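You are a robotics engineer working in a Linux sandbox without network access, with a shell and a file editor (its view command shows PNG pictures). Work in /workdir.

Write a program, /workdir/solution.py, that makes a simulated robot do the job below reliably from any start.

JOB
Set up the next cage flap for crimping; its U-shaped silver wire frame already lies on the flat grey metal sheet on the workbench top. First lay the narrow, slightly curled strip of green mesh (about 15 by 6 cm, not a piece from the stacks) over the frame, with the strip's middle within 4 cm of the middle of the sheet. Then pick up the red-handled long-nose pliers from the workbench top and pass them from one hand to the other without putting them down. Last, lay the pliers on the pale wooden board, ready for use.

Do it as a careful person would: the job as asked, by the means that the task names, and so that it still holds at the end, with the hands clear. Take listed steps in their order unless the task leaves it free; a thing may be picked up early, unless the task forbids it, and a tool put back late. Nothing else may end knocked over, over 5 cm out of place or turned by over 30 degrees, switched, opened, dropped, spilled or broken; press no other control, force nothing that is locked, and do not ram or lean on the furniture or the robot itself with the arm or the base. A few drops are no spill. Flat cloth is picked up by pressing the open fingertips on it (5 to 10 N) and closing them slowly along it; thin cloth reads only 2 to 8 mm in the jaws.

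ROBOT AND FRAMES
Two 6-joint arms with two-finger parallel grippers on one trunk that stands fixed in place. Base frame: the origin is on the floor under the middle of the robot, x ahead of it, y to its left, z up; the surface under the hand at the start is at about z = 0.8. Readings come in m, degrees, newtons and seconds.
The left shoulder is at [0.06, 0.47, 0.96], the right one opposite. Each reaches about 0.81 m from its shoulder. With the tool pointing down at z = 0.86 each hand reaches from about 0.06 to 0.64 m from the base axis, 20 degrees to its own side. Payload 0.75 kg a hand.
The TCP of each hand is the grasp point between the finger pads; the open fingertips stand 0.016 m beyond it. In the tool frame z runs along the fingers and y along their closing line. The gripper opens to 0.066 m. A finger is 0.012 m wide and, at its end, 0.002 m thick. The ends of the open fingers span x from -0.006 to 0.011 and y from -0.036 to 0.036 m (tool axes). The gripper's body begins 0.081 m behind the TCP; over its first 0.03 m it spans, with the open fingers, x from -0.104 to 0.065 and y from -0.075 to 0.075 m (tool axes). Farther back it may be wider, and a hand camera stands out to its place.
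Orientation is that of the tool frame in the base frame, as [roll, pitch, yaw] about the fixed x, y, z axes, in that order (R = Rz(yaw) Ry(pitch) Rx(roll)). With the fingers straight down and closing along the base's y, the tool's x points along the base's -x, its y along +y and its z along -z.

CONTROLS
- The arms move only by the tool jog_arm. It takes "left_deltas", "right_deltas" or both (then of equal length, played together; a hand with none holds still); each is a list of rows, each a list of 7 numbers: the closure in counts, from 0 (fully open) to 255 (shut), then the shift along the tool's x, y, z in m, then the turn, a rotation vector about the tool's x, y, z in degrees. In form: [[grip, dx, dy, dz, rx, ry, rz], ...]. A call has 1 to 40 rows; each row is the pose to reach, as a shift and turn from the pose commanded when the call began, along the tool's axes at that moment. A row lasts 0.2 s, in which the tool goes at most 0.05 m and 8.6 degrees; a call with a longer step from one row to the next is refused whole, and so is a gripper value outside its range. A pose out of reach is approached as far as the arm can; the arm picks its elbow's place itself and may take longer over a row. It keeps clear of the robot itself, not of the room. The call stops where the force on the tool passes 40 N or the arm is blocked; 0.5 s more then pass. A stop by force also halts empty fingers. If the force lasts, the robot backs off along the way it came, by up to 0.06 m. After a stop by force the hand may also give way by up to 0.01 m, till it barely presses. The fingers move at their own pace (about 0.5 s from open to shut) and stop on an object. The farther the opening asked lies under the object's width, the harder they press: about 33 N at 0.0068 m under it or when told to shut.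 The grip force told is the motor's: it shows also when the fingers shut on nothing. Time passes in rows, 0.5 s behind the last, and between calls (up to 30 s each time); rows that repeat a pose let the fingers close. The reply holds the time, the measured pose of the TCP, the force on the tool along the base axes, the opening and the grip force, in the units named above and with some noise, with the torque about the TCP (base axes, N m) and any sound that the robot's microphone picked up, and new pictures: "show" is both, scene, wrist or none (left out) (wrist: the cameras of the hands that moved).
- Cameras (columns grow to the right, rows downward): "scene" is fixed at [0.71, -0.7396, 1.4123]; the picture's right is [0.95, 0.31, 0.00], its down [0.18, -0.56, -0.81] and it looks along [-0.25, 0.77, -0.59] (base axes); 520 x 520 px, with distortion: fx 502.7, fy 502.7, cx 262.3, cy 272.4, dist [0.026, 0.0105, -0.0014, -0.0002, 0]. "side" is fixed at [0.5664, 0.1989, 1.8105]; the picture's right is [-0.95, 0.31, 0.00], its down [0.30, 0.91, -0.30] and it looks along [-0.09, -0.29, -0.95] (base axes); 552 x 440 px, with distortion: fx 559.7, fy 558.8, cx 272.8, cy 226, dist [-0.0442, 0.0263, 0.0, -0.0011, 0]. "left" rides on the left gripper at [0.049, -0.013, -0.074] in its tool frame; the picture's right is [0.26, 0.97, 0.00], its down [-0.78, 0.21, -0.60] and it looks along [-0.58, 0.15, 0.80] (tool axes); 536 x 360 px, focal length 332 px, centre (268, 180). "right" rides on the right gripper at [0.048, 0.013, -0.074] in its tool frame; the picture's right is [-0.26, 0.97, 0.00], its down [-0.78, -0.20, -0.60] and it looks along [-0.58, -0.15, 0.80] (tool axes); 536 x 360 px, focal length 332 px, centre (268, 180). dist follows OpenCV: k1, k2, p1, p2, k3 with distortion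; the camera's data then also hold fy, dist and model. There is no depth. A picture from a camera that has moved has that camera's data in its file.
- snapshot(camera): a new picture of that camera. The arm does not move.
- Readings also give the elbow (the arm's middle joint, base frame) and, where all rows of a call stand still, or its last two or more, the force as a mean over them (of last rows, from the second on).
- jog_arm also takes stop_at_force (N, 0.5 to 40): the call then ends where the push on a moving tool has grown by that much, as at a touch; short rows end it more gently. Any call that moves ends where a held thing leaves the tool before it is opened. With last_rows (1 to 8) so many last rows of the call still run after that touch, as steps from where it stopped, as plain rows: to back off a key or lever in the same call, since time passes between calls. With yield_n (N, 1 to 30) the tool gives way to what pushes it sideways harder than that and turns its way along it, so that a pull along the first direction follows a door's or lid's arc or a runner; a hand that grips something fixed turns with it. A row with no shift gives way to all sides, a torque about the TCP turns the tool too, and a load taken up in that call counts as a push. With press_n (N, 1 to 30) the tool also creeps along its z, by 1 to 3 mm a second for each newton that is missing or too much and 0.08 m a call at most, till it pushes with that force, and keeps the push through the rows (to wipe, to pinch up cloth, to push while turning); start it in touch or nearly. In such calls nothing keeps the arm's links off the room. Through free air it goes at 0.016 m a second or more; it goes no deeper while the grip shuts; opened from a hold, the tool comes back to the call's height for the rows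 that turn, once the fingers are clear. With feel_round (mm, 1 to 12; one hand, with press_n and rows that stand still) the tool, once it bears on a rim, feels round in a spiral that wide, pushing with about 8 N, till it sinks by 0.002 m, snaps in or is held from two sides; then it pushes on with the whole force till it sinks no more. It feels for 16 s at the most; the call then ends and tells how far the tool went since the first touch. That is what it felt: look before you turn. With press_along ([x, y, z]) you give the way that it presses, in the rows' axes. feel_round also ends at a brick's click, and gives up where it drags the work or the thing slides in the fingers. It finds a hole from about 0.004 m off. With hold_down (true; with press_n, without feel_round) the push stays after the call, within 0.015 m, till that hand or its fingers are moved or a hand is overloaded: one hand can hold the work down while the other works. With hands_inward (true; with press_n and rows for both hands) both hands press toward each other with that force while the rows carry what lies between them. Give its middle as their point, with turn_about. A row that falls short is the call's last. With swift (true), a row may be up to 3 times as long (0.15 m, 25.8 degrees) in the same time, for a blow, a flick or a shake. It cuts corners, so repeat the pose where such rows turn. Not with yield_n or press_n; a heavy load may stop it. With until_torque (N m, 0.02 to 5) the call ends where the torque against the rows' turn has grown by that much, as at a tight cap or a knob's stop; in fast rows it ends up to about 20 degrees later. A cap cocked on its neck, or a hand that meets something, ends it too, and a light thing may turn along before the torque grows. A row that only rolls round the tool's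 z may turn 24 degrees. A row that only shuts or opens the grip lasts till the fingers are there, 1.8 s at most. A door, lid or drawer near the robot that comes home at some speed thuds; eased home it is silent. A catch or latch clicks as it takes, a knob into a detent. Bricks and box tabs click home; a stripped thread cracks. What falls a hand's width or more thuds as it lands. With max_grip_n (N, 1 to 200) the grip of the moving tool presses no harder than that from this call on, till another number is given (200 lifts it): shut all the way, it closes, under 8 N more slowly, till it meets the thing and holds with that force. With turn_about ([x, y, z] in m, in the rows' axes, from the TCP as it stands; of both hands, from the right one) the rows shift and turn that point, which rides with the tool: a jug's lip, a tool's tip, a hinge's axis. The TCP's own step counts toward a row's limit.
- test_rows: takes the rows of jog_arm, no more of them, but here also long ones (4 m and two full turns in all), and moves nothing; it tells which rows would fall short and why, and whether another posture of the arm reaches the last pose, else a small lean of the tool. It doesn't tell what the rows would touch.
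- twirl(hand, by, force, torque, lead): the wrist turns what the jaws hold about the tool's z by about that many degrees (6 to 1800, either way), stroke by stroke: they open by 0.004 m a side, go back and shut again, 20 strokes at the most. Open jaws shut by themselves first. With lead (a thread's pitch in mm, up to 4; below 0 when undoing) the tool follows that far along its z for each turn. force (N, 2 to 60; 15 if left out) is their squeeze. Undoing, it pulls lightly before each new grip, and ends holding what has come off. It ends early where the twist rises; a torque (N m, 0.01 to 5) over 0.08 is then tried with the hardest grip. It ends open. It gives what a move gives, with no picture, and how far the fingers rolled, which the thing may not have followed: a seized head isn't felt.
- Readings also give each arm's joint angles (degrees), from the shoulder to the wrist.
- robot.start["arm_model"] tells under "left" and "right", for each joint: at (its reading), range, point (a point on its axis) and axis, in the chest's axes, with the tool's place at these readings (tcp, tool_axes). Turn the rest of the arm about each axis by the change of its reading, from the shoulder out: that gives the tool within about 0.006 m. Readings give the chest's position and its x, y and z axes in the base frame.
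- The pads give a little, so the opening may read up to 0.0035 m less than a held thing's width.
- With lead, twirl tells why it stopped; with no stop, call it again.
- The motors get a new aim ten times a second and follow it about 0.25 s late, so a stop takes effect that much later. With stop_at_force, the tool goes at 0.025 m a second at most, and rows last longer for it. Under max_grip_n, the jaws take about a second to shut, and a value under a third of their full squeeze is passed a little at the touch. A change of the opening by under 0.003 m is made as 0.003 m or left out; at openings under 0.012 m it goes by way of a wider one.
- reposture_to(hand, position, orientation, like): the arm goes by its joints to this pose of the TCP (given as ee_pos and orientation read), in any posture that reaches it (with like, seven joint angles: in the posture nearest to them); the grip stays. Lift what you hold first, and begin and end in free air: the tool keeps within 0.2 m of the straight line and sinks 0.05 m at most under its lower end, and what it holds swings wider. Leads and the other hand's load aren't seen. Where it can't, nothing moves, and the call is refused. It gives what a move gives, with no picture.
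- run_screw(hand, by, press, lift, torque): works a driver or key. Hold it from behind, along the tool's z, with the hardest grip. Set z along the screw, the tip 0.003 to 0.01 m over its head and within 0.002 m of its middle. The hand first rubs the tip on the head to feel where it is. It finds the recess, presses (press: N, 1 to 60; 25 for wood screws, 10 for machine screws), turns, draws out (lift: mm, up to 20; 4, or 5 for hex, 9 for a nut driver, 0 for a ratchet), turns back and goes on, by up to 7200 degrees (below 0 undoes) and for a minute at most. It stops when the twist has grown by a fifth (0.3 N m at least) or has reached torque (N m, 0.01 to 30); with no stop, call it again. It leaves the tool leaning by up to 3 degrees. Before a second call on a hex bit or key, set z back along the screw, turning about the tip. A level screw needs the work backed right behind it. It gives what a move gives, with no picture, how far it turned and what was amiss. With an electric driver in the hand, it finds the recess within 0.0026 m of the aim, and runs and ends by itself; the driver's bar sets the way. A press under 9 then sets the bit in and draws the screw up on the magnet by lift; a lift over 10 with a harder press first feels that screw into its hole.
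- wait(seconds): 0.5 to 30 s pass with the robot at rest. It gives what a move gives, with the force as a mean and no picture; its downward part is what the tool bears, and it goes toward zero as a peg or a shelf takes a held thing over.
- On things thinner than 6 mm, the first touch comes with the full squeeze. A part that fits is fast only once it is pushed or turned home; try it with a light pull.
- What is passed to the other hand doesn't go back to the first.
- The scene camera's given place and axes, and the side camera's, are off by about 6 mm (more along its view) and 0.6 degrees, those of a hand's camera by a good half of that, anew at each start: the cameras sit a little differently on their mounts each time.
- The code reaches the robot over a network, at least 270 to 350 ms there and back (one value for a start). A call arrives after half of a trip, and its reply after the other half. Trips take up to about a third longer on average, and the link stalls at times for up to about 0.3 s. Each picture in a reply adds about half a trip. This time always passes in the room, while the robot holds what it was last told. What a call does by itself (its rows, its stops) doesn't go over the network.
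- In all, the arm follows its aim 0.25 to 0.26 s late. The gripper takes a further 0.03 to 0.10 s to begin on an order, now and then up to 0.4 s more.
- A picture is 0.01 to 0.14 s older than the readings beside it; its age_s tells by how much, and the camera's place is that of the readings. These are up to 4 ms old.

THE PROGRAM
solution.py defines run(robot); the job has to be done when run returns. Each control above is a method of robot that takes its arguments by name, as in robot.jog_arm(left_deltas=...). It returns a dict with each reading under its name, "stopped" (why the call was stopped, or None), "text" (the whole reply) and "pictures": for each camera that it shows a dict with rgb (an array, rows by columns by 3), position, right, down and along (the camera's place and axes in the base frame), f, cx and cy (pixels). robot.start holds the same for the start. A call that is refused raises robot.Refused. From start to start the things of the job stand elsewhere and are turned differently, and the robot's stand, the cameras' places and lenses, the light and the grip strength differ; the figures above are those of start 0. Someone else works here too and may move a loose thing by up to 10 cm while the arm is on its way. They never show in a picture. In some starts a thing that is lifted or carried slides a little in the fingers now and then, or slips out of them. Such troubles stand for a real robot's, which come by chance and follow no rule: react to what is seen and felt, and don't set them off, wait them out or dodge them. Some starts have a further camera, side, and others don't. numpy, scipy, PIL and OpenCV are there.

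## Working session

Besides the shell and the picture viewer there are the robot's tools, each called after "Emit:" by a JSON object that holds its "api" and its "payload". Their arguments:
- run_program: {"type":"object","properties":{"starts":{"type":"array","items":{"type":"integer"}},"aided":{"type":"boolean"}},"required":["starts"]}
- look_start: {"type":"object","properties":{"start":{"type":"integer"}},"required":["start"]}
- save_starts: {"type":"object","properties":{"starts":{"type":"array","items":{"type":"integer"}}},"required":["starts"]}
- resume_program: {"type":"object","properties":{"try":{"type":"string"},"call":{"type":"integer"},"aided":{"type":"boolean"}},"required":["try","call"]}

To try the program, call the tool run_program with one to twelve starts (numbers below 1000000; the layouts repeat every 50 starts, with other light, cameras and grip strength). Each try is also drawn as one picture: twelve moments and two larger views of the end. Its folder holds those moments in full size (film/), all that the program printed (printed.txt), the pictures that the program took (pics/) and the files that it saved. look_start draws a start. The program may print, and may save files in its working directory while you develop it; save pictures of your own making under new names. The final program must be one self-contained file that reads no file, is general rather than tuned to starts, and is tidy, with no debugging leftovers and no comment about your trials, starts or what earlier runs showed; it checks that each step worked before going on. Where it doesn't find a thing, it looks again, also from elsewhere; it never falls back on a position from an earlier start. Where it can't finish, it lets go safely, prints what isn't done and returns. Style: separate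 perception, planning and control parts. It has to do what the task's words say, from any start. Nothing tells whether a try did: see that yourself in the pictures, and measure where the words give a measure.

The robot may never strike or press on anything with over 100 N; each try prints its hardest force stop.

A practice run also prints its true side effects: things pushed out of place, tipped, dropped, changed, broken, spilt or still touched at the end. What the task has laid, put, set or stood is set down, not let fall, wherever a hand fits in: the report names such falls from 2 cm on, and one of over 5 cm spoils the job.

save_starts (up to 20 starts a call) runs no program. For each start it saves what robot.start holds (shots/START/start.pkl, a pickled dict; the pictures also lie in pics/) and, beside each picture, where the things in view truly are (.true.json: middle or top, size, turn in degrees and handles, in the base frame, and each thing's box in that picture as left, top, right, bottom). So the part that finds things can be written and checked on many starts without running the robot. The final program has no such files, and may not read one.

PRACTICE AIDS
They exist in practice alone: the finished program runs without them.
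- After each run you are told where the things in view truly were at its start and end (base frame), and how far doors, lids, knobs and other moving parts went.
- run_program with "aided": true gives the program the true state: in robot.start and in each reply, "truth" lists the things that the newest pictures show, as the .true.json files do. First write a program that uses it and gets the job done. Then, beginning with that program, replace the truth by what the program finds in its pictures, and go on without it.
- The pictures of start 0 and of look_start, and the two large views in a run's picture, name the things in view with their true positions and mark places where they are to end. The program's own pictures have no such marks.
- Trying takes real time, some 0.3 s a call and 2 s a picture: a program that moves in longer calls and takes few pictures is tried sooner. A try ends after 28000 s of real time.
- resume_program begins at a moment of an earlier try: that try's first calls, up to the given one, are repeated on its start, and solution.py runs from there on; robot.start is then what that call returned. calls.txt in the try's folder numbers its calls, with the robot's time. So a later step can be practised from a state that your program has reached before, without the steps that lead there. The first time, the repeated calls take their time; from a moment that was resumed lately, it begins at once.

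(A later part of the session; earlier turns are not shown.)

```bash
cd /workdir; ls; wc -l src/*.py; cat dev/mk.sh
```

```text
__pycache__
dev
dump.py
m1.png
m2.png
pics
runs
shots
solution.py
src
src_v10
src_v11
src_v5
src_v6
src_v7
src_v8
src_v9
start0
   21 src/a_head.py
  173 src/b_geom.py
  247 src/c_calib.py
  323 src/d_see.py
  308 src/e_plan.py
  224 src/f_rig.py
  504 src/g_job.py
 1800 total
#!/bin/bash
# usage: mk.sh [extra.py]  (all parts + logging + optional experiment); mk.sh final
cd /workdir
if [ "$1" = final ]; then cat src/[a-g]_*.py > solution.py; else cat src/[a-g]_*.py dev/log.py $1 > solution.py; fi
python3 -m py_compile solution.py
```

```bash
cd /workdir; cat src/a_head.py src/b_geom.py src/c_calib.py
```

```text
"""Set up the next cage flap: mesh strip onto the wire frame, pliers hand to hand and onto the board.

The file has four parts: geometry (arm and camera models), perception, planning and control.
Lengths are in metres and angles in degrees, all in the robot's base frame.
"""
import itertools
from dataclasses import dataclass, replace
from functools import cached_property

import cv2
import numpy as np
from scipy.optimize import least_squares
from scipy.spatial.transform import Rotation

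BENCH_Z = 0.80
UP = np.array([0.0, 0.0, 1.0])
HANDS = ("left", "right")


class Trouble(Exception):
    """A step did not work out; the message tells what was seen or felt."""


# ======================================================================================
# Geometry
# ======================================================================================

def rot(vector):
    """Rotation matrix of a rotation vector given in degrees."""
    return cv2.Rodrigues(np.radians(np.asarray(vector, float)))[0]


def rotvec(matrix):
    return Rotation.from_matrix(matrix).as_rotvec(degrees=True)


def wrap(angle, period=360.0):
    return (angle + period / 2) % period - period / 2


def heading(angle):
    """Level unit vector at this angle from the base's x."""
    return np.array([np.cos(np.radians(angle)), np.sin(np.radians(angle)), 0.0])


def bearing(vector):
    return float(np.degrees(np.arctan2(vector[1], vector[0])))


@dataclass(frozen=True)
class Pose:
    p: np.ndarray
    R: np.ndarray

    def __matmul__(self, other):
        return Pose(self.p + self.R @ other.p, self.R @ other.R)

    def inverse(self):
        return Pose(-self.R.T @ self.p, self.R.T)

    def apply(self, points):
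        return np.asarray(points, float) @ self.R.T + self.p

    def shifted(self, offset):
        return Pose(self.p + offset, self.R)

    def at_height(self, z):
        return Pose(np.array([self.p[0], self.p[1], z]), self.R)

    def toward(self, other, share):
        turn = rot(share * rotvec(other.R @ self.R.T))
        return Pose(self.p + share * (other.p - self.p), turn @ self.R)

    @property
    def yaw(self):
        return bearing(self.R[:, 0])


def flat_pose(x, y, z, yaw):
    """Pose of a thing that lies level, its long axis at this yaw."""
    return Pose(np.array([x, y, z], float), rot([0, 0, yaw]))


def tool_axes(yaw, tilt=0.0, roll=0.0):
    """Fingers down, then leaning by tilt toward the heading yaw; the camera is on the rear side."""
    return rot([0, 0, yaw]) @ rot([0, -tilt, 0]) @ rot([roll, 0, 0]) @ np.diag([-1.0, 1.0, -1.0])


class ArmModel:
    """Kinematics of one arm in the angles (heading, shoulder, elbow, roll, pitch, spin)."""

    JOINTS = [0, 1, 3, 4, 5, 6]
    AXES = np.eye(3)[[2, 1, 1, 0, 1, 0]]
    FLANGE = np.array([[0.0, 0.0, 1.0], [0.0, 1.0, 0.0], [-1.0, 0.0, 0.0]])

    def __init__(self, start, hand):
        model = start["arm_model"][hand]
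        chest = Pose(np.array(start["chest position"]), np.array(start["chest axes"]).T)
        shoulder, elbow, wrist = chest.apply(np.array(model["point"])[[1, 3, 5]])
        tool = chest @ Pose(np.array(model["tcp"]), np.array(model["tool_axes"]).T)
        self.shoulder = shoulder
        self.upper = np.linalg.norm(elbow - shoulder)
        self.fore = np.linalg.norm(wrist - elbow)
        self.hand = np.linalg.norm(tool.p - wrist)
        angles = self.solve(tool)
        given_axes = np.array(model["axis"])[self.JOINTS] @ chest.R.T
        self.signs = np.sign(np.sum(self.chain(angles)[1] * given_axes, axis=1))
        self.zero = angles - self.signs * np.array(model["at"])[self.JOINTS]
        ends = self.signs[:, None] * np.array(model["range"])[self.JOINTS] + self.zero[:, None]
        self.low, self.high = ends.min(axis=1), ends.max(axis=1)

    def from_readings(self, readings, position):
        """The angles from the joints' readings, refined by the finer reading of the tool's position."""
        angles = self.signs * np.array(readings)[self.JOINTS] + self.zero
        tool, axes, points = self.chain(angles)
        levers = np.radians(np.cross(axes, tool.p - points))
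        return angles + levers @ np.linalg.solve(levers.T @ levers + 1e-6 * np.eye(3), position - tool.p)

    def to_readings(self, angles):
        readings = np.zeros(7)
        readings[self.JOINTS] = (angles - self.zero) * self.signs
        return readings

    def chain(self, angles):
        """The tool's pose, and the direction of and a point on each joint's axis."""
        links = (0.0, self.upper, self.fore, 0.0, 0.0, self.hand)
        R, p, axes, points = np.eye(3), self.shoulder, [], []
        for axis, angle, link in zip(self.AXES, angles, links):
            axes.append(R @ axis)
            points.append(p)
            R = R @ rot(axis * angle)
            p = p + link * R[:, 0]
        return Pose(p, R @ self.FLANGE), np.array(axes), np.array(points)

    def pose(self, angles):
        return self.chain(angles)[0]

    def slack(self, pose):
        """How much farther the wrist could go from the shoulder than this pose asks."""
        wrist = pose.p - self.hand * pose.R[:, 2]
        return self.upper + self.fore - np.linalg.norm(wrist - self.shoulder)

    def solve(self, pose):
        """Elbow-up angles of a pose; of one out of reach, those of the arm stretched toward it."""
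        w = pose.p - self.hand * pose.R[:, 2] - self.shoulder
        cosine = (w @ w - self.upper ** 2 - self.fore ** 2) / (2 * self.upper * self.fore)
        elbow = np.arccos(np.clip(cosine, -1, 1))
        shoulder = -np.arctan2(w[2], np.hypot(w[0], w[1])) - np.arctan2(
            self.fore * np.sin(elbow), self.upper + self.fore * np.cos(elbow))
        arm = np.array([bearing(w), np.degrees(shoulder), np.degrees(elbow)])
        m = (rot([0, 0, arm[0]]) @ rot([0, arm[1] + arm[2], 0])).T @ pose.R @ self.FLANGE.T
        wrist = [np.arctan2(m[1, 0], -m[2, 0]), np.arccos(np.clip(m[0, 0], -1, 1)),
                 np.arctan2(m[0, 1], m[0, 2])]
        return np.r_[arm, np.degrees(wrist)]

    def in_range(self, angles, margin):
        return bool(np.all(angles > self.low + margin) and np.all(angles < self.high - margin))


class View:
    """A picture together with the pose of the camera that took it."""

    def __init__(self, picture, pose=None):
        self.rgb = np.ascontiguousarray(picture["rgb"])
        self.focal = np.array([picture["f"], picture.get("fy", picture["f"])])
        self.centre = np.array([picture["cx"], picture["cy"]])
        self.dist = np.array(picture.get("dist", np.zeros(5)), float)
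        if pose is None:
            u, _, vt = np.linalg.svd(np.array([picture[k] for k in ("right", "down", "along")]).T)
            pose = Pose(np.array(picture["position"], float), u @ vt)
        self.pose = pose

    def project(self, points):
        """Pixels of points; those behind the camera or far to its side get pixels off the picture."""
        c = (np.asarray(points, float) - self.pose.p) @ self.pose.R
        flat = np.clip(c[..., :2] / np.maximum(c[..., 2:], 1e-4), -2, 2)
        if self.dist.any():
            k1, k2, p1, p2, k3 = self.dist
            x, y = flat[..., 0], flat[..., 1]
            r2 = np.minimum(x * x + y * y, 1.0)
            radial = 1 + r2 * (k1 + r2 * (k2 + r2 * k3))
            flat = np.stack([x * radial + 2 * p1 * x * y + p2 * (r2 + 2 * x * x),
                             y * radial + p1 * (r2 + 2 * y * y) + 2 * p2 * x * y], axis=-1)
        return flat * self.focal + self.centre

    def rays(self, pixels):
        """Unit vectors from the camera through pixels."""
        flat = cv2.undistortPoints(((pixels - self.centre) / self.focal)[:, None], np.eye(3), self.dist)
        rays = np.c_[flat[:, 0], np.ones(len(pixels))] @ self.pose.R.T
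        return rays / np.linalg.norm(rays, axis=1, keepdims=True)

    def sample(self, image, points):
        """The image's values where a 2-D array of points appears; zero off the picture."""
        return cv2.remap(image, self.project(points).astype(np.float32), None, cv2.INTER_LINEAR)


# ======================================================================================
# Perception: where the hands and cameras truly are, from the seams between the planks
# ======================================================================================

PLANK_WIDTH = 0.10
FULL_OPENING = 0.066
TIP_OUTLINE = np.array([[0.0107, 0.0344, 0.0073], [0.0078, 0.034, 0.016], [-0.0028, 0.034, 0.016],
                        [-0.0045, 0.034, 0.0052]])


def bench_grid(x_range, y_range, step, z=BENCH_Z):
    """Points of a level grid: rows run along x, columns along y."""
    step_x, step_y = np.broadcast_to(step, 2)
    x, y = np.meshgrid(np.arange(*x_range, step_x), np.arange(*y_range, step_y), indexing="ij")
    return np.stack([x, y, np.full_like(x, z)], axis=-1)


def seam_points(view):
    """Bench points that lie on a thin pale line with wood on both sides."""
    x, y, z = view.pose.p
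    if z - BENCH_Z > 0.45:
        grid = bench_grid((0.2, 0.9), (-0.5, 0.5), (0.002, 0.001))
    else:
        span = np.clip(3.5 * (z - BENCH_Z), 0.3, 0.6)
        grid = bench_grid((x - span, x + span), (y - span, y + span), (0.002, 0.001))
    side = 6
    seen = view.sample(np.ones(view.rgb.shape[:2], np.float32), grid) > 0.99
    seen = cv2.erode(seen.astype(np.uint8), np.ones((3, 2 * side + 5), np.uint8)) > 0
    top = cv2.GaussianBlur(view.sample(view.rgb, grid).astype(np.float32), (0, 0), 1.0)
    log = np.log(top + 8)
    green, warmth = log[..., 1], log[..., 0] - log[..., 2]
    ridge = green - np.maximum(np.roll(green, side, 1), np.roll(green, -side, 1))
    wooden = np.minimum(np.roll(warmth, side, 1), np.roll(warmth, -side, 1)) > 0.12
    crest = (green >= np.roll(green, 1, 1)) & (green > np.roll(green, -1, 1))
    i, j = np.nonzero(seen & wooden & crest & (ridge > 0.15) & (warmth > 0.03))
    offsets = np.arange(-side, side + 1)
    profile = top[i[:, None], np.clip(j[:, None] + offsets, 0, top.shape[1] - 1), 1]
    base = np.maximum(profile[:, :1], profile[:, -1:])
    weight = np.clip(profile - 0.7 * base - 0.3 * profile[:, side:side + 1], 0, None)
    return grid[i, j, :2] + np.outer(0.001 * (weight @ offsets) / (weight.sum(1) + 1e-9), [0, 1])


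def find_seams(view):
    """Each seam in the picture, best first, as the camera's rays to two points of it."""
    points, seams = seam_points(view), []
    while len(points) >= 20 and len(seams) < 10:
        x, y = points[:, 0] - view.pose.p[0], points[:, 1] - view.pose.p[1]
        votes, line = 0, None
        for slope in np.arange(-0.3, 0.3, 0.005):
            counts = np.bincount(np.round((y - slope * x + 3.0) / 0.001).astype(int))
            counts = np.convolve(counts, np.ones(3), "same")
            if counts.max() > votes:
                votes, line = counts.max(), (slope, counts.argmax() * 0.001 - 3.0)
        if votes < 20:
            break
        for width in (0.002, 0.0015):
            miss = np.abs(y - np.polyval(line, x))
            line = np.polyfit(x[miss < width], y[miss < width], 1)
        ends = np.percentile(x[miss < width], [10, 90])
        rays = np.c_[ends, np.polyval(line, ends), [BENCH_Z - view.pose.p[2]] * 2] @ view.pose.R
        seams.append(rays / np.linalg.norm(rays, axis=1, keepdims=True))
        points = points[miss > 0.008]
    return seams


def tip_outline(side):
    """Outline of a fully open finger's end in the tool frame; side is the sign of its y."""
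    return TIP_OUTLINE * [1, side, 1]


def find_tip(shade, outline):
    """By how many pixels a fingertip lies off its expected outline, in a picture of log brightness."""
    reach, total = 28, 0.0
    shifts = np.mgrid[-reach:reach:0.5, -reach:reach:0.5].astype(np.float32)
    for a, b in zip(outline[:-1], outline[1:]):
        normal = np.array([b[1] - a[1], a[0] - b[0]]) / np.linalg.norm(b - a)
        normal *= np.sign(normal @ (a + b - 2 * outline.mean(axis=0)))
        edge = sum(side * cv2.remap(shade, shifts[1] + np.float32(u), shifts[0] + np.float32(v), cv2.INTER_LINEAR)
                   for side in (1, -1) for u, v in np.linspace(a, b, 10)[1:-1] + 1.2 * side * normal)
        total = total + np.sqrt(np.maximum(edge / 8, 0))
    row, column = np.unravel_index(np.argmax(total), total.shape)
    return shifts[::-1, row, column] if total[row, column] > 1.2 else None


class Calibration:
    """Estimates each arm's joint offsets, sag and camera seat from the seams and the fingertips.

    The seams run along x, one plank apart. The state holds where one of them lies and, for each
    hand, six joint offsets, six sag factors, and a turn and a shift of the camera in the tool frame.
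    """

    HAND_SPREAD = np.r_[1.2, 1.2, 1.2, 3.0, 3.0, 3.0, 0.0, 0.7, 1.5, 1.5, 1.5, 0.0,
                        [0.4] * 3, [0.0035] * 3] + 1e-6
    HAND_JITTER = np.r_[[0.15] * 3, [0.0006] * 3]
    FIXED_JITTER = np.r_[[0.7] * 3, [0.008] * 3]
    RAY_NOISE = 0.002
    TIP_NOISE = 0.8

    def __init__(self, start, models):
        self.models = models
        self.mounts = {}
        for hand in HANDS:
            read = Pose(np.array(start[f"{hand}_ee_pos"]), Rotation.from_euler(
                "xyz", start[f"{hand}_orientation"], degrees=True).as_matrix())
            self.mounts[hand] = read.inverse() @ View(start["pictures"][hand]).pose
        self.slots = {"left": slice(1, 19), "right": slice(19, 37)}
        self.spread = np.r_[1.0, self.HAND_SPREAD, self.HAND_SPREAD]
        self.state = np.zeros(37)
        self.covariance = np.diag(self.spread ** 2)
        self.shots, self.tips = [], []

    def offsets(self, hand, angles):
        """True minus read joint angles, and each joint's lever for the hand's weight."""
        tool, axes, points = self.models[hand].chain(angles)
        levers = np.sum(np.cross(tool.p - points, -UP) * axes, axis=1)
        own = self.state[self.slots[hand]]
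        return own[:6] + own[6:12] * levers, levers

    def tool(self, hand, angles):
        return self.models[hand].pose(angles + self.offsets(hand, angles)[0])

    def readings_for(self, hand, pose):
        """The angles that the joints read when the tool truly has this pose."""
        true = self.models[hand].solve(pose)
        return true - self.offsets(hand, true)[0]

    def mount(self, hand):
        own, given = self.state[self.slots[hand]], self.mounts[hand]
        return Pose(given.p + own[15:18], rot(own[12:15]) @ given.R)

    def camera(self, hand, angles):
        """The camera's pose, and how its turn and its shift from the seams depend on the state."""
        offsets, levers = self.offsets(hand, angles)
        tool, axes, points = self.models[hand].chain(angles + offsets)
        pose = tool @ self.mount(hand)
        joints = np.vstack([axes.T, np.radians(np.cross(axes, pose.p - points)).T])
        jacobian = np.zeros((6, len(self.state)))
        jacobian[4, 0] = -1.0
        jacobian[:, self.slots[hand]] = np.hstack([joints, joints * levers, np.kron(np.eye(2), tool.R)])
        return pose, jacobian

    def misses(self, pose, seams):
        """Angles (rad) by which rays miss their seams, and their slopes in the camera's turn and shift."""
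        values, slopes = [], []
        for rays, index in seams:
            to_seam = np.array([0.0, self.state[0] + index * PLANK_WIDTH - pose.p[1], BENCH_Z - pose.p[2]])
            normal = np.cross([1.0, 0.0, 0.0], to_seam) / np.linalg.norm(to_seam)
            for ray in rays @ pose.R.T:
                values.append(normal @ ray)
                slopes.append(np.r_[np.radians(np.cross(ray, normal)),
                                    normal * (to_seam @ ray) / (to_seam @ to_seam)])
        return np.array(values), np.array(slopes)

    def adjust(self, pose, doubt, seams):
        """The likeliest camera pose for these numbered seams, and its chi-square."""
        change, moved, cost = np.zeros(6), pose, 0.0
        for _ in range(3 if seams else 0):
            values, slopes = self.misses(moved, seams)
            surprise = slopes @ change - values
            noise = slopes @ doubt @ slopes.T + self.RAY_NOISE ** 2 * np.eye(len(values))
            weighted = np.linalg.solve(noise, surprise)
            change, cost = doubt @ slopes.T @ weighted, surprise @ weighted
            moved = Pose(pose.p + change[3:], rot(change[:3]) @ pose.R)
        return moved, cost

    @staticmethod
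    def seam_y(pose, rays):
        directions = rays @ pose.R.T
        return np.mean(pose.p[1] + directions[:, 1] * (BENCH_Z - pose.p[2]) / directions[:, 2])

    def number(self, pose, doubt, found):
        """Give the found lines their seam numbers and drop those that are no seams."""
        best_score, best = 0.0, []
        for skip, slip in itertools.product((0, 1), (0, -1, 1)):
            taken, moved, cost = [], pose, 0.0
            for rays in found[skip:]:
                index = round((self.seam_y(moved, rays) - self.state[0]) / PLANK_WIDTH)
                trial = taken + [(rays, index + (0 if taken else slip))]
                trial_pose, trial_cost = self.adjust(pose, doubt, trial)
                if trial_cost < cost + 14:
                    taken, moved, cost = trial, trial_pose, trial_cost
            if 15 * len(taken) - cost > best_score:
                best_score, best = 15 * len(taken) - cost, taken
        return best

    def tip_miss(self, hand, picture, point, pixel):
        """By how much a point of the tool misses its pixel, and how that depends on the state."""
        mount, design = self.mount(hand), np.zeros((2, len(self.state)))
        miss = View(picture, mount).project(point) - pixel
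        for k, step in enumerate(1e-5 * np.eye(6)):
            moved = View(picture, Pose(mount.p + step[3:], rot(step[:3]) @ mount.R))
            design[:, self.slots[hand].start + 12 + k] = (moved.project(point) - pixel - miss) / 1e-5
        return miss, design

    def refit(self):
        for _ in range(2):
            normal = np.diag(self.spread ** -2.0)
            pull = -normal @ self.state
            for hand, angles, seams in self.shots:
                pose, jacobian = self.camera(hand, angles)
                values, slopes = self.misses(pose, seams)
                noise = (slopes * self.HAND_JITTER ** 2) @ slopes.T + self.RAY_NOISE ** 2 * np.eye(len(values))
                design = slopes @ jacobian
                normal += design.T @ np.linalg.solve(noise, design)
                pull -= design.T @ np.linalg.solve(noise, values)
            for hand, picture, point, pixel in self.tips:
                miss, design = self.tip_miss(hand, picture, point, pixel)
                normal += design.T @ design / self.TIP_NOISE ** 2
                pull -= design.T @ miss / self.TIP_NOISE ** 2
            self.covariance = np.linalg.inv(normal)
            self.state += self.covariance @ pull

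    def learn(self, hand, angles, picture):
        """Take in a hand camera's picture, made with the hand free in the air."""
        pose, jacobian = self.camera(hand, angles)
        found = find_seams(View(picture, pose))
        if found and not self.shots:
            self.state[0] = self.seam_y(pose, found[0])
        doubt = jacobian @ self.covariance @ jacobian.T + np.diag(self.HAND_JITTER ** 2)
        seams = self.number(pose, doubt, found)
        if seams:
            self.shots.append((hand, angles, seams))
            self.refit()

    def learn_tips(self, hand, pictures):
        """Take in where the open fingertips are; the mean of several pictures blurs all else away."""
        shade = np.mean([np.log(p["rgb"].mean(axis=2, dtype=np.float32) + 8) for p in pictures], axis=0)
        shade = cv2.GaussianBlur(shade, (0, 0), 0.8)
        for _ in range(2):
            view = View(pictures[0], self.mount(hand))
            self.tips = [tip for tip in self.tips if tip[0] != hand]
            for side in (1, -1):
                shift = find_tip(shade, view.project(tip_outline(side)))
                middle = tip_outline(side)[1:3].mean(axis=0)
                if shift is not None:
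                    self.tips.append((hand, pictures[0], middle, view.project(middle) + shift))
            self.refit()

    def fixed_view(self, picture):
        """A fixed camera's view, its pose set right by the seams."""
        view, doubt = View(picture), np.diag(self.FIXED_JITTER ** 2)
        if not self.shots:
            return view
        seams = self.number(view.pose, doubt, find_seams(view))
        return View(picture, self.adjust(view.pose, doubt, seams)[0])
```

```bash
cd /workdir; cat src/f_rig.py src/g_job.py | head -c 29000
```

```text
# ======================================================================================
# Control: moving the arms and using the cameras
# ======================================================================================

class Arm:
    """Moves one hand to true poses, making up for its joint offsets and its friction.

    A joint trails its aim by a lag that depends on the way it last turned. The lags start from
    typical values and are measured anew whenever the hand settles in free air.
    """

    TYPICAL_LAG = np.array([[0.1, -0.3, 0.0, 0.15, 0.15, 0.15], [-0.15, -2.6, -0.7, -0.2, -0.25, -0.25]])
    LAG_GAP = np.array([[0.2, 1.5, 0.4, 0.25, 0.3, 0.25], [0.35, 3.3, 0.9, 0.6, 0.55, 0.5]])
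    DEAD_BAND = np.array([0.06, 0.08, 0.12, 0.25, 0.2, 0.3])

    def __init__(self, rig, hand):
        self.rig, self.hand, self.calibration = rig, hand, rig.calibration
        self.model = rig.calibration.models[hand]
        self.closure = 0
        self.lose_track()

    @property
    def angles(self):
        reply = self.rig.reply
        return self.model.from_readings(reply[f"{self.hand}_joint angles"], reply[f"{self.hand}_ee_pos"])

    @property
    def pose(self):
        return self.calibration.tool(self.hand, self.angles)

    @property
    def width(self):
        return self.rig.reply[f"{self.hand}_width"]

    def lose_track(self):
        """After a stop the robot's commanded pose is not known; take it to be where the arm is."""
        self.aim, self.rising = self.angles, np.ones(6, bool)
        self.lag, self.in_step = self.TYPICAL_LAG.copy(), False

    def get_in_step(self):
        """Give the robot an absolute pose that holds the arm still, so that its command is known again."""
        if self.in_step:
            return
        aim = self.angles + self.TYPICAL_LAG.mean(axis=0)
        pose = self.model.pose(aim)
        try:
            self.rig.call("reposture_to", hand=self.hand, position=pose.p.tolist(),
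                          orientation=Rotation.from_matrix(pose.R).as_euler("xyz", degrees=True).tolist(),
                          like=self.model.to_readings(aim).tolist())
            self.aim = aim
        except self.rig.robot.Refused:
            pass
        self.in_step = True

    def send(self, aims, **options):
        """Command these joint aims, as rows of tool poses."""
        poses, last = [], self.aim
        for aim in aims:
            before, after = self.model.pose(last), self.model.pose(aim)
            parts = int(max(np.linalg.norm(after.p - before.p) / 0.04, np.abs(aim - last).max() / 12.0,
                            np.linalg.norm(rotvec(after.R @ before.R.T)) / 7.0)) + 1
            poses += [last + (aim - last) * k / parts for k in range(1, parts + 1)]
            last = aim
        for first in range(0, len(poses), 40):
            origin = self.model.pose(self.aim).inverse()
            steps = [origin @ self.model.pose(aim) for aim in poses[first:first + 40]]
            rows = [[self.closure, *step.p.tolist(), *rotvec(step.R).tolist()] for step in steps]
            try:
                reply = self.rig.call("jog_arm", **{f"{self.hand}_deltas": rows}, **options)
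            except self.rig.robot.Refused as refusal:
                self.lose_track()
                raise Trouble(f"a move of the {self.hand} hand was refused: {refusal}")
            self.aim = poses[first:first + 40][-1]
            if reply["stopped"] or "out of reach" in reply["text"]:
                self.lose_track()
                raise Trouble(f"the {self.hand} hand was stopped: {reply['stopped'] or 'out of reach'}")

    def follow(self, path):
        """Take the joints through these read angles; those that turn back take up their lag first."""
        self.get_in_step()
        at, aim, aims = self.angles, self.aim, []
        for angles in path:
            moves = np.abs(angles - at) > self.DEAD_BAND
            turning = moves & ((angles > at) != self.rising)
            self.rising = self.rising ^ turning
            lag = np.where(self.rising, *self.lag)
            if turning.any() and not aims:
                aims.append(np.where(turning, at + lag, aim))
            at, aim = np.where(moves, angles, at), np.where(moves, angles + lag, aim)
            aims.append(aim)
        aims = np.clip(aims, self.model.low + 0.3, self.model.high - 0.3)
        aims[:, 2] = np.maximum(aims[:, 2], 3.0)
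        self.send(aims)

    def swing(self, pose, load=None):
        """Go to a pose through free air, all joints turning evenly; neither hand nor load dips on the way."""
        points = TOOL_POINTS if load is None else np.vstack([TOOL_POINTS, load])
        floor = min(end.apply(points)[:, 2].min() for end in (self.pose, pose))
        start, goal = self.angles, self.calibration.readings_for(self.hand, pose)
        steps = max(np.linalg.norm(pose.p - self.pose.p) / 0.03, np.abs(goal - start).max() / 6.0)
        shares = np.linspace(0, 1, int(steps * (1.0 if load is None else 1.5)) + 3)[1:]
        path = [start + (goal - start) * (share + share ** 2 * (3 - 2 * share)) / 2 for share in shares]
        for angles in path[:-1]:
            lowest = min(self.calibration.tool(self.hand, angles).apply(points), key=lambda point: point[2])
            lever = np.linalg.norm(lowest[:2] - self.model.shoulder[:2])
            angles[1] -= np.degrees(max(floor - 0.002 - lowest[2], 0.0) / lever)
        self.follow(path)
        self.note_lag()

    def trace(self, poses, step=0.01):
        """Go through poses in straight lines, by this much a row."""
        path = []
        for start, end in zip([self.pose] + poses, poses):
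            steps = int(max(np.linalg.norm(end.p - start.p) / step,
                            np.linalg.norm(rotvec(end.R @ start.R.T)) / (300 * step))) + 1
            path += [start.toward(end, k / steps) for k in range(1, steps + 1)]
        self.follow([self.calibration.readings_for(self.hand, pose) for pose in path])

    def note_lag(self):
        typical = np.where(self.rising, *self.TYPICAL_LAG)
        lag = np.clip(self.aim - self.angles, typical - 2.5, typical + 2.5)
        gap = np.clip(np.where(self.rising, lag - self.lag[1], self.lag[0] - lag), *self.LAG_GAP)
        self.lag = np.where(self.rising, [lag, lag - gap], [lag + gap, lag])

    def settle(self, pose, level=0.002, upright=0.005, tries=3):
        """Correct the hand, which is near this pose and free in the air, until it is within these tolerances."""
        for _ in range(tries):
            self.note_lag()
            here = self.pose
            miss, turn = here.p - pose.p, np.linalg.norm(rotvec(here.R @ pose.R.T))
            if np.linalg.norm(miss[:2]) < level and abs(miss[2]) < upright and turn < 1.5:
                return
            self.trace([pose.shifted(miss[2] * UP) if -upright < miss[2] < 0 else pose], 0.005)
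        self.note_lag()

    def lower_onto(self, pose, press=0.003):
        """Go down to a pose that lies on the bench, aiming this much lower; tells whether the hand got there."""
        for depth in (press, press + 0.007):
            self.trace([pose.shifted(-depth * UP)], 0.004)
            if self.pose.p[2] < pose.p[2] + 0.003:
                break
        return self.pose.p[2] < pose.p[2] + 0.002 + press

    def glide_to(self, pose, forward):
        """Reach out to a pose in short, level steps, so that no joint turns back; tells whether its height is true.

        A step back comes first, to measure the lags for the way home.
        """
        self.swing(pose.shifted(0.024 * UP - 0.022 * forward))
        for back, up in ((0.037, 0.027), (0.025, 0.012), (0.015, 0.004), (0.007, 0.0005), (0.0, 0.0)):
            self.trace([pose.shifted(up * UP - back * forward)], 0.004)
            self.note_lag()
        return abs(self.pose.p[2] - pose.p[2]) < 0.0013

    def arrive(self, pose, load=None):
        self.swing(pose, load)
        self.settle(pose)

    def open_to(self, width):
        self.get_in_step()
        self.closure = int(round(255 * (1 - np.clip(width / FULL_OPENING, 0, 1))))
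        self.send([self.aim] * 2)

    def squeeze(self, force):
        """Shut the fingers with this force; a gentle grip takes longer."""
        self.get_in_step()
        self.closure = 255
        self.send([self.aim] * (4 if force > 30 else 7), max_grip_n=force)


@dataclass(frozen=True)
class Shot:
    """A picture, with each arm's angles and opening at its time."""
    camera: str
    picture: dict
    postures: dict


class Rig:
    """The robot with its newest readings, its calibration, its two arms and its cameras."""

    def __init__(self, robot):
        self.robot, self.reply = robot, robot.start
        self.calibration = Calibration(robot.start, {hand: ArmModel(robot.start, hand) for hand in HANDS})
        self.arms = {hand: Arm(self, hand) for hand in HANDS}
        self.room_cameras = [name for name in robot.start["pictures"] if name not in HANDS]
        self.room_poses = {}
        self.balances = {hand: [] for hand in HANDS}

    def call(self, control, **arguments):
        self.reply = getattr(self.robot, control)(**arguments)
        return self.reply

    def shoot(self, camera, learn=True):
        """Take a picture; that of an empty hand in free air also improves the calibration."""
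        picture = self.robot.snapshot(camera=camera)["pictures"][camera]
        if learn and camera in HANDS:
            self.calibration.learn(camera, self.arms[camera].angles, picture)
        return Shot(camera, picture, {hand: (arm.angles, arm.width) for hand, arm in self.arms.items()})

    def tool_in(self, shot, hand):
        return self.calibration.tool(hand, shot.postures[hand][0])

    def sight(self, shot):
        """A shot, placed by the calibration as it stands."""
        parts = {hand: arm_parts(self.calibration, hand, *shot.postures[hand]) for hand in HANDS}
        if shot.camera in HANDS:
            pose = self.calibration.camera(shot.camera, shot.postures[shot.camera][0])[0]
            balances = self.balances[shot.camera]
            sight = Sight(shot.picture, pose, parts[shot.camera][:2] + parts[OTHER[shot.camera]],
                          np.median(balances, axis=0) if len(balances) >= 5 else None)
            balances.append(sight.balance)
            return sight
        if shot.camera not in self.room_poses:
            self.room_poses[shot.camera] = self.calibration.fixed_view(shot.picture).pose
        return Sight(shot.picture, self.room_poses[shot.camera], parts["left"] + parts["right"])

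    def sights(self, shots):
        return [self.sight(shot) for shot in shots]

    def room_sights(self):
        return self.sights([self.shoot(camera) for camera in self.room_cameras])


# ======================================================================================
# Control: the job, step by step
# ======================================================================================

# Poses for looking over the bench, as x, y, z, yaw and tilt; the further ones are for a second look.
ROUNDS = {"left": [(0.30, 0.30, 1.05, -90, -5), (0.40, 0.10, 1.0, 60, 0), (0.52, 0.15, 0.98, -40, 25),
                   (0.22, 0.18, 1.08, 0, -10)],
          "right": [(0.24, -0.03, 1.0, 0, -10), (0.37, -0.15, 1.0, 90, -10), (0.38, -0.10, 1.0, -70, 0),
                    (0.54, -0.14, 0.98, 35, 25)]}
FURTHER_ROUNDS = {"left": [(0.42, 0.30, 1.04, 0, 10), (0.45, 0.12, 1.02, -20, 5), (0.28, 0.10, 1.0, -110, -10)],
                  "right": [(0.40, -0.25, 1.06, 0, 10), (0.45, -0.10, 1.02, 20, 5), (0.28, -0.10, 1.0, 110, -10)]}
RESTS = {"left": (0.22, 0.38, 1.08, 0, -10), "right": (0.24, -0.33, 1.08, 0, -10)}
VIEW_DISTANCES = {"sheet": 0.33, "board": 0.3, "strip": 0.22, "pliers": 0.2}
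ASIDES = (0, 25, -25)
STRIP_SQUEEZE, STRIP_WIDTHS = 6, (0.052, 0.064)


def tool_pose(x, y, z, yaw, tilt):
    return Pose(np.array([x, y, z]), tool_axes(yaw, tilt))


def apart(one, other):
    return np.linalg.norm(one.p[:2] - other.p[:2])


@dataclass(frozen=True)
class Load:
    """What a hand grips: the tool's pose in the thing's frame, and how the fingers stand on it."""
    name: str
    hold: Pose
    opening: float
    squeeze: float
    widths: tuple

    @staticmethod
    def of_pliers(grip):
        return Load("pliers", grip.hold, grip.site.opening, grip.site.squeeze, grip.site.widths)


class Job:
    """Does the steps in their order; each is checked, and tried anew from a fresh look if it fails."""

    def __init__(self, robot):
        self.rig = Rig(robot)
        self.arms = self.rig.arms
        self.things, self.clutter = {}, None
        self.loads = {}
        self.resting = set()
        self.strip_place = self.board_seen_by = None
        self.first_hand = self.second_hand = self.taking = None
        self.least_overlap, self.setbacks = 0.47, 0
        self.to_do = ["lay the strip over the frame", "pass the pliers from hand to hand", "lay the pliers on the board"]

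    def planner(self, moving=None):
        return Planner(self.rig.calibration, self.things, self.clutter, moving)

    # ---- Hands -------------------------------------------------------------------------

    def rest(self, hand):
        """Take an empty hand up and out of the way."""
        arm = self.arms[hand]
        if hand not in self.resting:
            if arm.pose.p[2] < BENCH_Z + 0.09:
                self.back_off(arm)
            arm.swing(tool_pose(*RESTS[hand]))
            self.resting.add(hand)
        if arm.closure:
            arm.open_to(FULL_OPENING)

    def use(self, hand):
        """This hand's arm, with the other hand out of its way."""
        self.rest(OTHER[hand])
        self.resting.discard(hand)
        return self.arms[hand]

    @staticmethod
    def back_off(arm):
        """Draw the fingers up, and then back along themselves."""
        pose = arm.pose
        arm.trace([pose.shifted(0.012 * UP - 0.01 * pose.R[:, 2]), pose.shifted(0.04 * UP - 0.04 * pose.R[:, 2])], 0.008)

    def let_go(self, arm):
        arm.open_to(self.loads[arm.hand].opening)
        del self.loads[arm.hand]
        self.back_off(arm)
        arm.open_to(FULL_OPENING)

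    def grasp(self, arm, load):
        """Shut the fingers on a thing and check that it is as wide as it should be."""
        self.loads[arm.hand] = load
        arm.squeeze(load.squeeze)
        self.check_hold(arm)

    def check_hold(self, arm):
        load = self.loads[arm.hand]
        if not load.widths[0] < arm.width < load.widths[1]:
            raise Trouble(f"the {arm.hand} hand reads {arm.width * 1000:.0f} mm on the {load.name}")

    def check_level(self, arm, before):
        """Check that the pliers have not tipped in the fingers since this shot; each new grip is allowed more."""
        self.check_hold(arm)
        sights = self.rig.sights([before, self.rig.shoot(arm.hand, learn=False)])
        pliers = self.rig.tool_in(before, arm.hand) @ self.loads[arm.hand].hold.inverse()
        if handles_overlap(*sights, pliers) < self.least_overlap:
            self.least_overlap -= 0.16
            raise Trouble(f"the pliers shifted in the {arm.hand} hand")

    def carry(self, arm, goal):
        """Take the held thing to a pose in the air."""
        load = self.loads[arm.hand]
        arm.arrive(goal @ load.hold, load.hold.inverse().apply(STRIP_POINTS if load.name == "strip" else PLIERS_POINTS))
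        self.check_hold(arm)

    def set_down(self, arm, goal):
        """Lower the held thing till it rests in this pose, and let go of it."""
        load = self.loads[arm.hand]
        above = (goal @ load.hold).shifted(0.012 * UP)
        arm.trace([above], 0.008)
        arm.settle(above, 0.003, 0.004, 2)
        arm.lower_onto(goal @ load.hold)
        self.things[load.name] = goal
        self.let_go(arm)

    def recover(self):
        """Set down whatever is held where it is, and take both hands away."""
        if len(self.loads) == 2:
            giver = self.arms[self.first_hand]
            self.let_go(giver if giver.closure < 255 else self.arms[OTHER[giver.hand]])
        for hand, load in list(self.loads.items()):
            arm = self.arms[hand]
            below = self.things[load.name] = self.resting_pose(load.name, arm.pose @ load.hold.inverse())
            aloft = arm.pose.p[2] > (below @ load.hold).p[2] + 0.015
            if aloft:
                arm.squeeze(load.squeeze)
            if aloft and arm.width > 0.002:
                if load.name == "pliers" and hand != self.first_hand:
                    self.second_hand = hand
                self.set_down(arm, below)
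            else:
                self.let_go(arm)
        for hand in sorted(HANDS, key=lambda hand: hand == self.first_hand):
            self.rest(hand)

    def withdraw(self):
        for _ in range(4):
            try:
                return self.recover()
            except Trouble as trouble:
                print(f"While withdrawing, {trouble}.")

    def persist(self, step, tries):
        """Repeat a step until it tells that it is done."""
        reasons = ["it took too many moves"]
        for _ in range(tries):
            try:
                if step():
                    return
            except Trouble as trouble:
                reasons.append(str(trouble))
                self.setbacks += 1
                print(f"Trying again: {trouble}.")
                self.withdraw()
                if reasons[-4:].count(reasons[-1]) == 4:
                    break
        raise Trouble(reasons[-1])

    # ---- Looking -----------------------------------------------------------------------

    def look_round(self, rounds):
        shots = []
        for hand in HANDS:
            arm = self.use(hand)
            for place in rounds[hand]:
                arm.swing(tool_pose(*place))
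                shots.append(self.rig.shoot(hand))
            self.rest(hand)
            shots.append(self.rig.shoot(hand))
        return shots + [self.rig.shoot(camera) for camera in self.rig.room_cameras]

    def note(self, name, sights, near=None):
        """Look for a thing in these sights and keep its pose; tells whether it is there."""
        pose, score = PATTERNS[name].search(sights, near)
        if score > PATTERNS[name].enough:
            self.things[name] = pose
        return score > PATTERNS[name].enough

    def survey(self):
        """Calibrate the hands and find the things of the job and what else stands about."""
        shots = [self.rig.shoot(hand) for hand in HANDS]
        for rounds in (ROUNDS, FURTHER_ROUNDS):
            shots += self.look_round(rounds)
            for hand in HANDS:
                self.rig.calibration.learn_tips(hand, [shot.picture for shot in shots if shot.camera == hand])
            sights = self.rig.sights(shots)
            missing = [name for name in PATTERNS if not self.note(name, sights)]
            if not missing:
                self.clutter = clutter_heights(sights, self.things)
                return True
        raise Trouble(f"no {' and no '.join(missing)} could be seen")

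    def search_everywhere(self, name):
        for hand in HANDS:
            self.rest(hand)
        if not self.note(name, self.rig.room_sights(), self.things[name].p):
            if not any(self.note(name, self.rig.sights(self.look_round(rounds))) for rounds in (ROUNDS, FURTHER_ROUNDS)):
                raise Trouble(f"the {name} could not be seen")

    def inspect(self, hand, name):
        """Look at a thing from above, following it if it has moved; gives the shot that shows it.

        Each further look, and each one after a setback, is from another side.
        """
        arm = self.arms[hand]
        for look in range(4):
            last = self.things[name]
            middle = last.apply(HANDLES_MIDDLE if name == "pliers" else np.zeros(3))
            direction = bearing(middle - arm.model.shoulder) + ASIDES[(self.setbacks + look) % len(ASIDES)]
            self.use(hand).swing(self.planner().viewpoint(hand, middle, VIEW_DISTANCES[name], direction))
            shot = self.rig.shoot(hand)
            if not self.note(name, [self.rig.sight(shot)], middle):
                self.search_everywhere(name)
            elif apart(self.things[name], last) < 0.035:
                return shot
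        raise Trouble(f"the {hand} hand's camera did not find the {name}")

    def has_moved(self, name, hand):
        """Look whether the sheet or the board is still in its place, and note its new one if not."""
        sights = self.rig.room_sights() + [self.rig.sight(self.rig.shoot(hand, learn=False))]
        pose, score = PATTERNS[name].search(sights, self.things[name].p)
        if score < PATTERNS[name].match(sights, self.things[name], 0.015, 0.0015, (-3.0, 0.0, 3.0))[1] + 0.1:
            return False
        self.things[name] = pose
        return True

    def resting_pose(self, name, pose):
        """The pose in which a thing would lie level on what is under it."""
        middle = pose.apply(PLIERS_MIDDLE if name == "pliers" else np.zeros(3))
        support = max(height * (covers(self.things[base], size, middle) > 0) for base, size, height in
                      (("sheet", SHEET_SIZE, 0.004), ("board", BOARD_SIZE, BOARD_HEIGHT)))
        return flat_pose(*pose.p[:2], BENCH_Z + support + (PLIERS if name == "pliers" else STRIP_WIRES).height, pose.yaw)

    def measure_strip(self, shot, reach):
        pose = fit_strip(self.rig.sight(shot), self.resting_pose("strip", self.things["strip"]), reach)
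        if pose is None:
            raise Trouble("the strip's wires did not show where they were expected")
        self.things["strip"] = pose
        return pose

    def measure_pliers(self, shots):
        guess = self.resting_pose("pliers", self.things["pliers"])
        pose = fit_pliers(self.rig.sights(shots), guess, (0.008, 0.008, 0.001), (1.0, 1.0, 6.0))
        if pose is None:
            raise Trouble("the pliers' handles did not show where they were expected")
        self.things["pliers"] = self.resting_pose("pliers", pose)
        return self.things["pliers"]

    def sights_beside(self, arm, shots):
        """Shots of what this hand holds, each moved along by as much as the hand has crept since."""
        sights = self.rig.sights(shots)
        for sight, shot in zip(sights, shots):
            sight.pose = arm.pose @ self.rig.tool_in(shot, arm.hand).inverse() @ sight.pose
        return sights

    def held_pliers(self, arm, shots):
        """The pliers' pose in the frame of the tool that holds them."""
        sights, guess = self.sights_beside(arm, shots), arm.pose @ self.loads[arm.hand].hold.inverse()
        guess = PLIERS.match(sights[:1], guess, 0.03, 0.0015, np.arange(-9.0, 9.1, 3.0))[0]
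        pose = fit_pliers(sights, guess, 0.008, 5.0)
        if pose is None:
            raise Trouble("the pliers' handles did not show in the other hand")
        return arm.pose.inverse() @ pose

    # ---- The strip ---------------------------------------------------------------------

    def find_frame(self):
        """Note the strip's place on the sheet: along it, halfway from its middle to the frame's."""
        sight = self.rig.sight(self.inspect("right", "sheet"))
        x, y, _ = np.clip(frame_middle(sight, self.things["sheet"]) / 2, -0.012, 0.012)
        self.strip_place = flat_pose(x, y, STRIP_WIRES.height + 0.002, 0.0)
        return True

    def take_strip(self, arm, hold):
        """Come down over the strip, lining the fingers up with its edges, and grip it."""
        for height in (0.05, 0.02, 0.02, 0.02):
            before = self.things["strip"]
            arm.swing((before @ hold).shifted(height * UP))
            arm.settle((before @ hold).shifted(height * UP), 0.003 if height > 0.03 else 0.0012)
            tool = self.measure_strip(self.rig.shoot(arm.hand), (0.005, 0.03)) @ hold
            if apart(self.things["strip"], before) > 0.009:
                raise Trouble("the strip is not where it was")
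            if height < 0.03 and abs((arm.pose.p - tool.p) @ tool.R[:, 1]) < 0.0012:
                break
        if not arm.lower_onto(tool.shifted(0.002 * UP)):
            raise Trouble("the fingers did not get down beside the strip")
        self.grasp(arm, Load("strip", hold, FULL_OPENING, STRIP_SQUEEZE, STRIP_WIDTHS))

    def move_strip(self):
        """Move the strip once; tells whether it then lies over the frame."""
        hand = self.planner("strip").strip_move(self.things["sheet"] @ self.strip_place)[0]
        self.measure_strip(self.inspect(hand, "strip"), 0.016)
        chosen, hold, goal = self.planner("strip").strip_move(self.things["sheet"] @ self.strip_place)
        if chosen != hand:
            return False
        arm = self.arms[hand]
        self.take_strip(arm, hold)
        arm.trace([arm.pose.shifted(0.04 * UP)], 0.008)
        self.carry(arm, goal.shifted(0.03 * UP))
        on_sheet = self.things["sheet"].inverse() @ goal
        if self.has_moved("sheet", hand) and np.linalg.norm(on_sheet.p) < 0.04:
            goal = self.things["sheet"] @ on_sheet
            self.carry(arm, goal.shifted(0.03 * UP))
        self.set_down(arm, goal)
        return self.strip_is_laid()

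    def strip_is_laid(self):
        sight = self.rig.sight(self.inspect("right", "sheet"))
        seen = self.note("strip", [sight], self.things["sheet"].p)
        return seen and apart(self.things["strip"], self.things["sheet"]) < 0.03

    # ---- The pliers --------------------------------------------------------------------

    def plan_pliers(self, hand):
        move = self.planner().pliers_move(hand, to_pass=not self.second_hand)
        return replace(move, cost=move.cost + 6 * (self.first_hand == OTHER[hand]))

    def choose_hand(self):
        """The best move on the pliers and a shot of them; each hand judges its reach by its own camera."""
        hands, moves, shots = [self.second_hand] if self.second_hand else HANDS, {}, {}
        while True:
            moves.update({hand: self.plan_pliers(hand) for hand in hands if hand not in shots})
            hand = min(hands, key=lambda hand: (moves[hand].cost, hand in shots))
            if hand in shots:
                return moves[hand], shots[hand]
            if self.board_seen_by != (self.second_hand or OTHER[hand]):
                self.board_seen_by = self.second_hand or OTHER[hand]
                self.inspect(self.board_seen_by, "board")
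            shots[hand] = self.inspect(hand, "pliers")
            self.measure_pliers([shots[hand]])
            moves[hand] = self.plan_pliers(hand)

    def last_look(self, grip, shot):
        """Look at the pliers from close by, the way that the fingers will come, and plan the move anew."""
        before = self.measure_pliers([shot])
        direction = before.yaw + grip.site.direction + grip.skew + grip.swing
        self.use(grip.hand).swing(self.planner().viewpoint(grip.hand, before.apply(HANDLES_MIDDLE), 0.16, direction))
        if apart(self.measure_pliers([shot, self.rig.shoot(grip.hand)]), before) > 0.012:
            raise Trouble("the pliers are not where they were")
        return self.plan_pliers(grip.hand)

    def straddle_pliers(self, grip):
        """Come down on the pliers as they lie, with a finger on either side."""
        arm, tool = self.arms[grip.hand], self.things["pliers"] @ grip.hold
        arm.open_to(grip.opening)
        if grip.site.lift:
            forward = heading(self.things["pliers"].yaw + grip.site.direction + grip.skew / 2 + grip.swing)
            there = any(arm.glide_to(tool.shifted(grip.site.lift * UP), forward) for _ in range(4))
        else:
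            arm.swing(tool.shifted(0.035 * UP - 0.01 * tool.R[:, 2]))
            arm.trace([tool.shifted(0.02 * UP)], 0.005)
            arm.settle(tool.shifted(0.02 * UP), 0.002, 0.005)
            there = arm.lower_onto(tool, 0.005)
        if not there:
            raise Trouble("the fingers did not get down beside the pliers")

    def take_pliers(self, grip):
        self.straddle_pliers(grip)
        self.first_hand = grip.hand
        self.grasp(self.arms[grip.hand], Load.of_pliers(grip))

    def shift_pliers(self, move):
        """Slide or nudge the pliers to a move's goal on the bench."""
        arm, site = self.arms[move.grip.hand], move.grip.site
        if move.way:
            self.take_pliers(move.grip)
            try:
                arm.trace(move.way, site.pace)
            finally:
                self.let_go(arm)
        else:
            self.straddle_pliers(move.grip)
            arm.open_to(NUDGE_OPENING)
            arm.open_to(site.opening)
            self.back_off(arm)
            arm.open_to(FULL_OPENING)
        self.things["pliers"] = move.goal

    def pick_pliers(self):
        """Pick the pliers up and give the grip, or shift them nearer to that and give None."""
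        move, shot = self.choose_hand()
        if np.isfinite(move.cost):
       
```

```bash
cd /workdir; cat src/f_rig.py src/g_job.py | tail -c +29001
```

```text
     move = self.last_look(move.grip, shot)
        if not np.isfinite(move.cost):
            raise Trouble("the pliers lie out of reach")
        if move.goal:
            self.shift_pliers(move)
            return None
        arm = self.arms[move.grip.hand]
        self.take_pliers(move.grip)
        lying = self.rig.shoot(arm.hand, learn=False)
        arm.trace([arm.pose.shifted(0.045 * UP)], 0.008)
        self.check_level(arm, lying)
        return move.grip

    def reach_round(self, taker, giver, grip):
        """Bring the open fingers round the handle that the other hand holds, looking again as they come nearer.

        The pliers tip over in a grip that is a few millimetres too deep, so the last looks set its depth.
        """
        def place(back=0.0):
            tool = (giver.pose @ in_hand @ grip.hold).shifted((rise - grip.site.depth) * UP)
            return tool.shifted(-back * tool.R[:, 2])

        in_hand, rise = self.loads[giver.hand].hold.inverse(), 0.0
        handles = (giver.pose @ in_hand).apply(HANDLES_MIDDLE)
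        taker.swing(self.planner().viewpoint(taker.hand, handles, 0.24, bearing(place().R[:, 2]) * 0.4))
        shots = [self.rig.shoot(taker.hand)]
        in_hand = self.held_pliers(giver, shots)
        taker.arrive(place(0.045).shifted(0.003 * UP))
        shots.append(self.rig.shoot(taker.hand))
        in_hand = self.held_pliers(giver, shots)
        if place().R[:, 2] @ giver.pose.R[:, 2] > np.cos(np.radians(PASS_ANGLE - 8)):
            raise Trouble("the pliers hang too far askew for the other hand")
        taker.open_to(grip.site.opening)
        taker.trace([place(0.024)], 0.005)
        taker.settle(place(0.024), 0.0015, 0.002)
        for _ in range(4):
            taker.trace([place()], 0.004)
            taker.note_lag()
            sights = self.sights_beside(giver, [shots[-1], self.rig.shoot(taker.hand, learn=False)])
            seen = fit_pliers(sights, giver.pose @ in_hand, 0.004, 2.0)
            if seen is not None:
                rise = np.clip((seen @ grip.hold).p[2] - (giver.pose @ in_hand @ grip.hold).p[2], 0.0, 0.004)
            if apart(taker.pose, place()) < 0.0025 and abs(taker.pose.p[2] - place().p[2]) < 0.0016:
                break

    def pass_pliers(self):
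        """Bring the pliers from the bench through one hand into the other; tells whether they got there."""
        if self.second_hand:
            return True
        giving = self.pick_pliers()
        if giving is None:
            return False
        planner = self.planner()
        taking = planner.taking(giving)[1]
        giver, taker = self.arms[giving.hand], self.arms[taking.hand]
        self.carry(giver, planner.meeting(giving, taking))
        self.resting.discard(taker.hand)
        self.reach_round(taker, giver, taking)
        self.grasp(taker, Load.of_pliers(taking))
        shared = self.rig.shoot(taker.hand, learn=False)
        self.let_go(giver)
        self.check_hold(taker)
        self.second_hand, self.taking = taker.hand, taking
        self.check_level(taker, shared)
        return True

    def lay_pliers(self):
        """Lay the pliers on the board, picking them up again if they were lost; tells whether they lie there."""
        if self.second_hand not in self.loads and self.pliers_are_laid():
            return True
        grip = self.taking if self.second_hand in self.loads else self.pick_pliers()
        if grip is None:
            return False
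        arm = self.use(grip.hand)
        for _ in range(3):
            goal = self.planner().laying(grip)[1]
            if goal is None:
                raise Trouble("the board is out of reach")
            self.carry(arm, goal.shifted(0.03 * UP))
            if not self.has_moved("board", grip.hand):
                break
        self.set_down(arm, goal)
        return self.pliers_are_laid()

    def pliers_are_laid(self):
        shot = self.inspect(self.second_hand, "board")
        if not self.note("pliers", [self.rig.sight(shot)], self.things["pliers"].p):
            return False
        return covers(self.things["board"], BOARD_SIZE, self.measure_pliers([shot]).apply(PLIERS_BULK)).min() > -0.005

    # ---- The whole job -----------------------------------------------------------------

    def do(self):
        self.persist(self.survey, 2)
        self.persist(self.find_frame, 3)
        steps = list(zip(self.to_do, (self.move_strip, self.pass_pliers, self.lay_pliers), (8, 14, 8)))
        for words, step, tries in steps:
            self.persist(step, tries)
            self.to_do.remove(words)
        self.to_do.append("make sure that the strip still lies over the frame")
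        self.persist(lambda: self.strip_is_laid() or self.move_strip(), 4)


def run(robot):
    job = Job(robot)
    try:
        job.do()
        print("Done: the strip lies over the frame, and the pliers changed hands and lie on the board.")
    except Trouble as trouble:
        print(f"Not done: {'; '.join(job.to_do)}. In the end {trouble}.")
    finally:
        job.withdraw()
```

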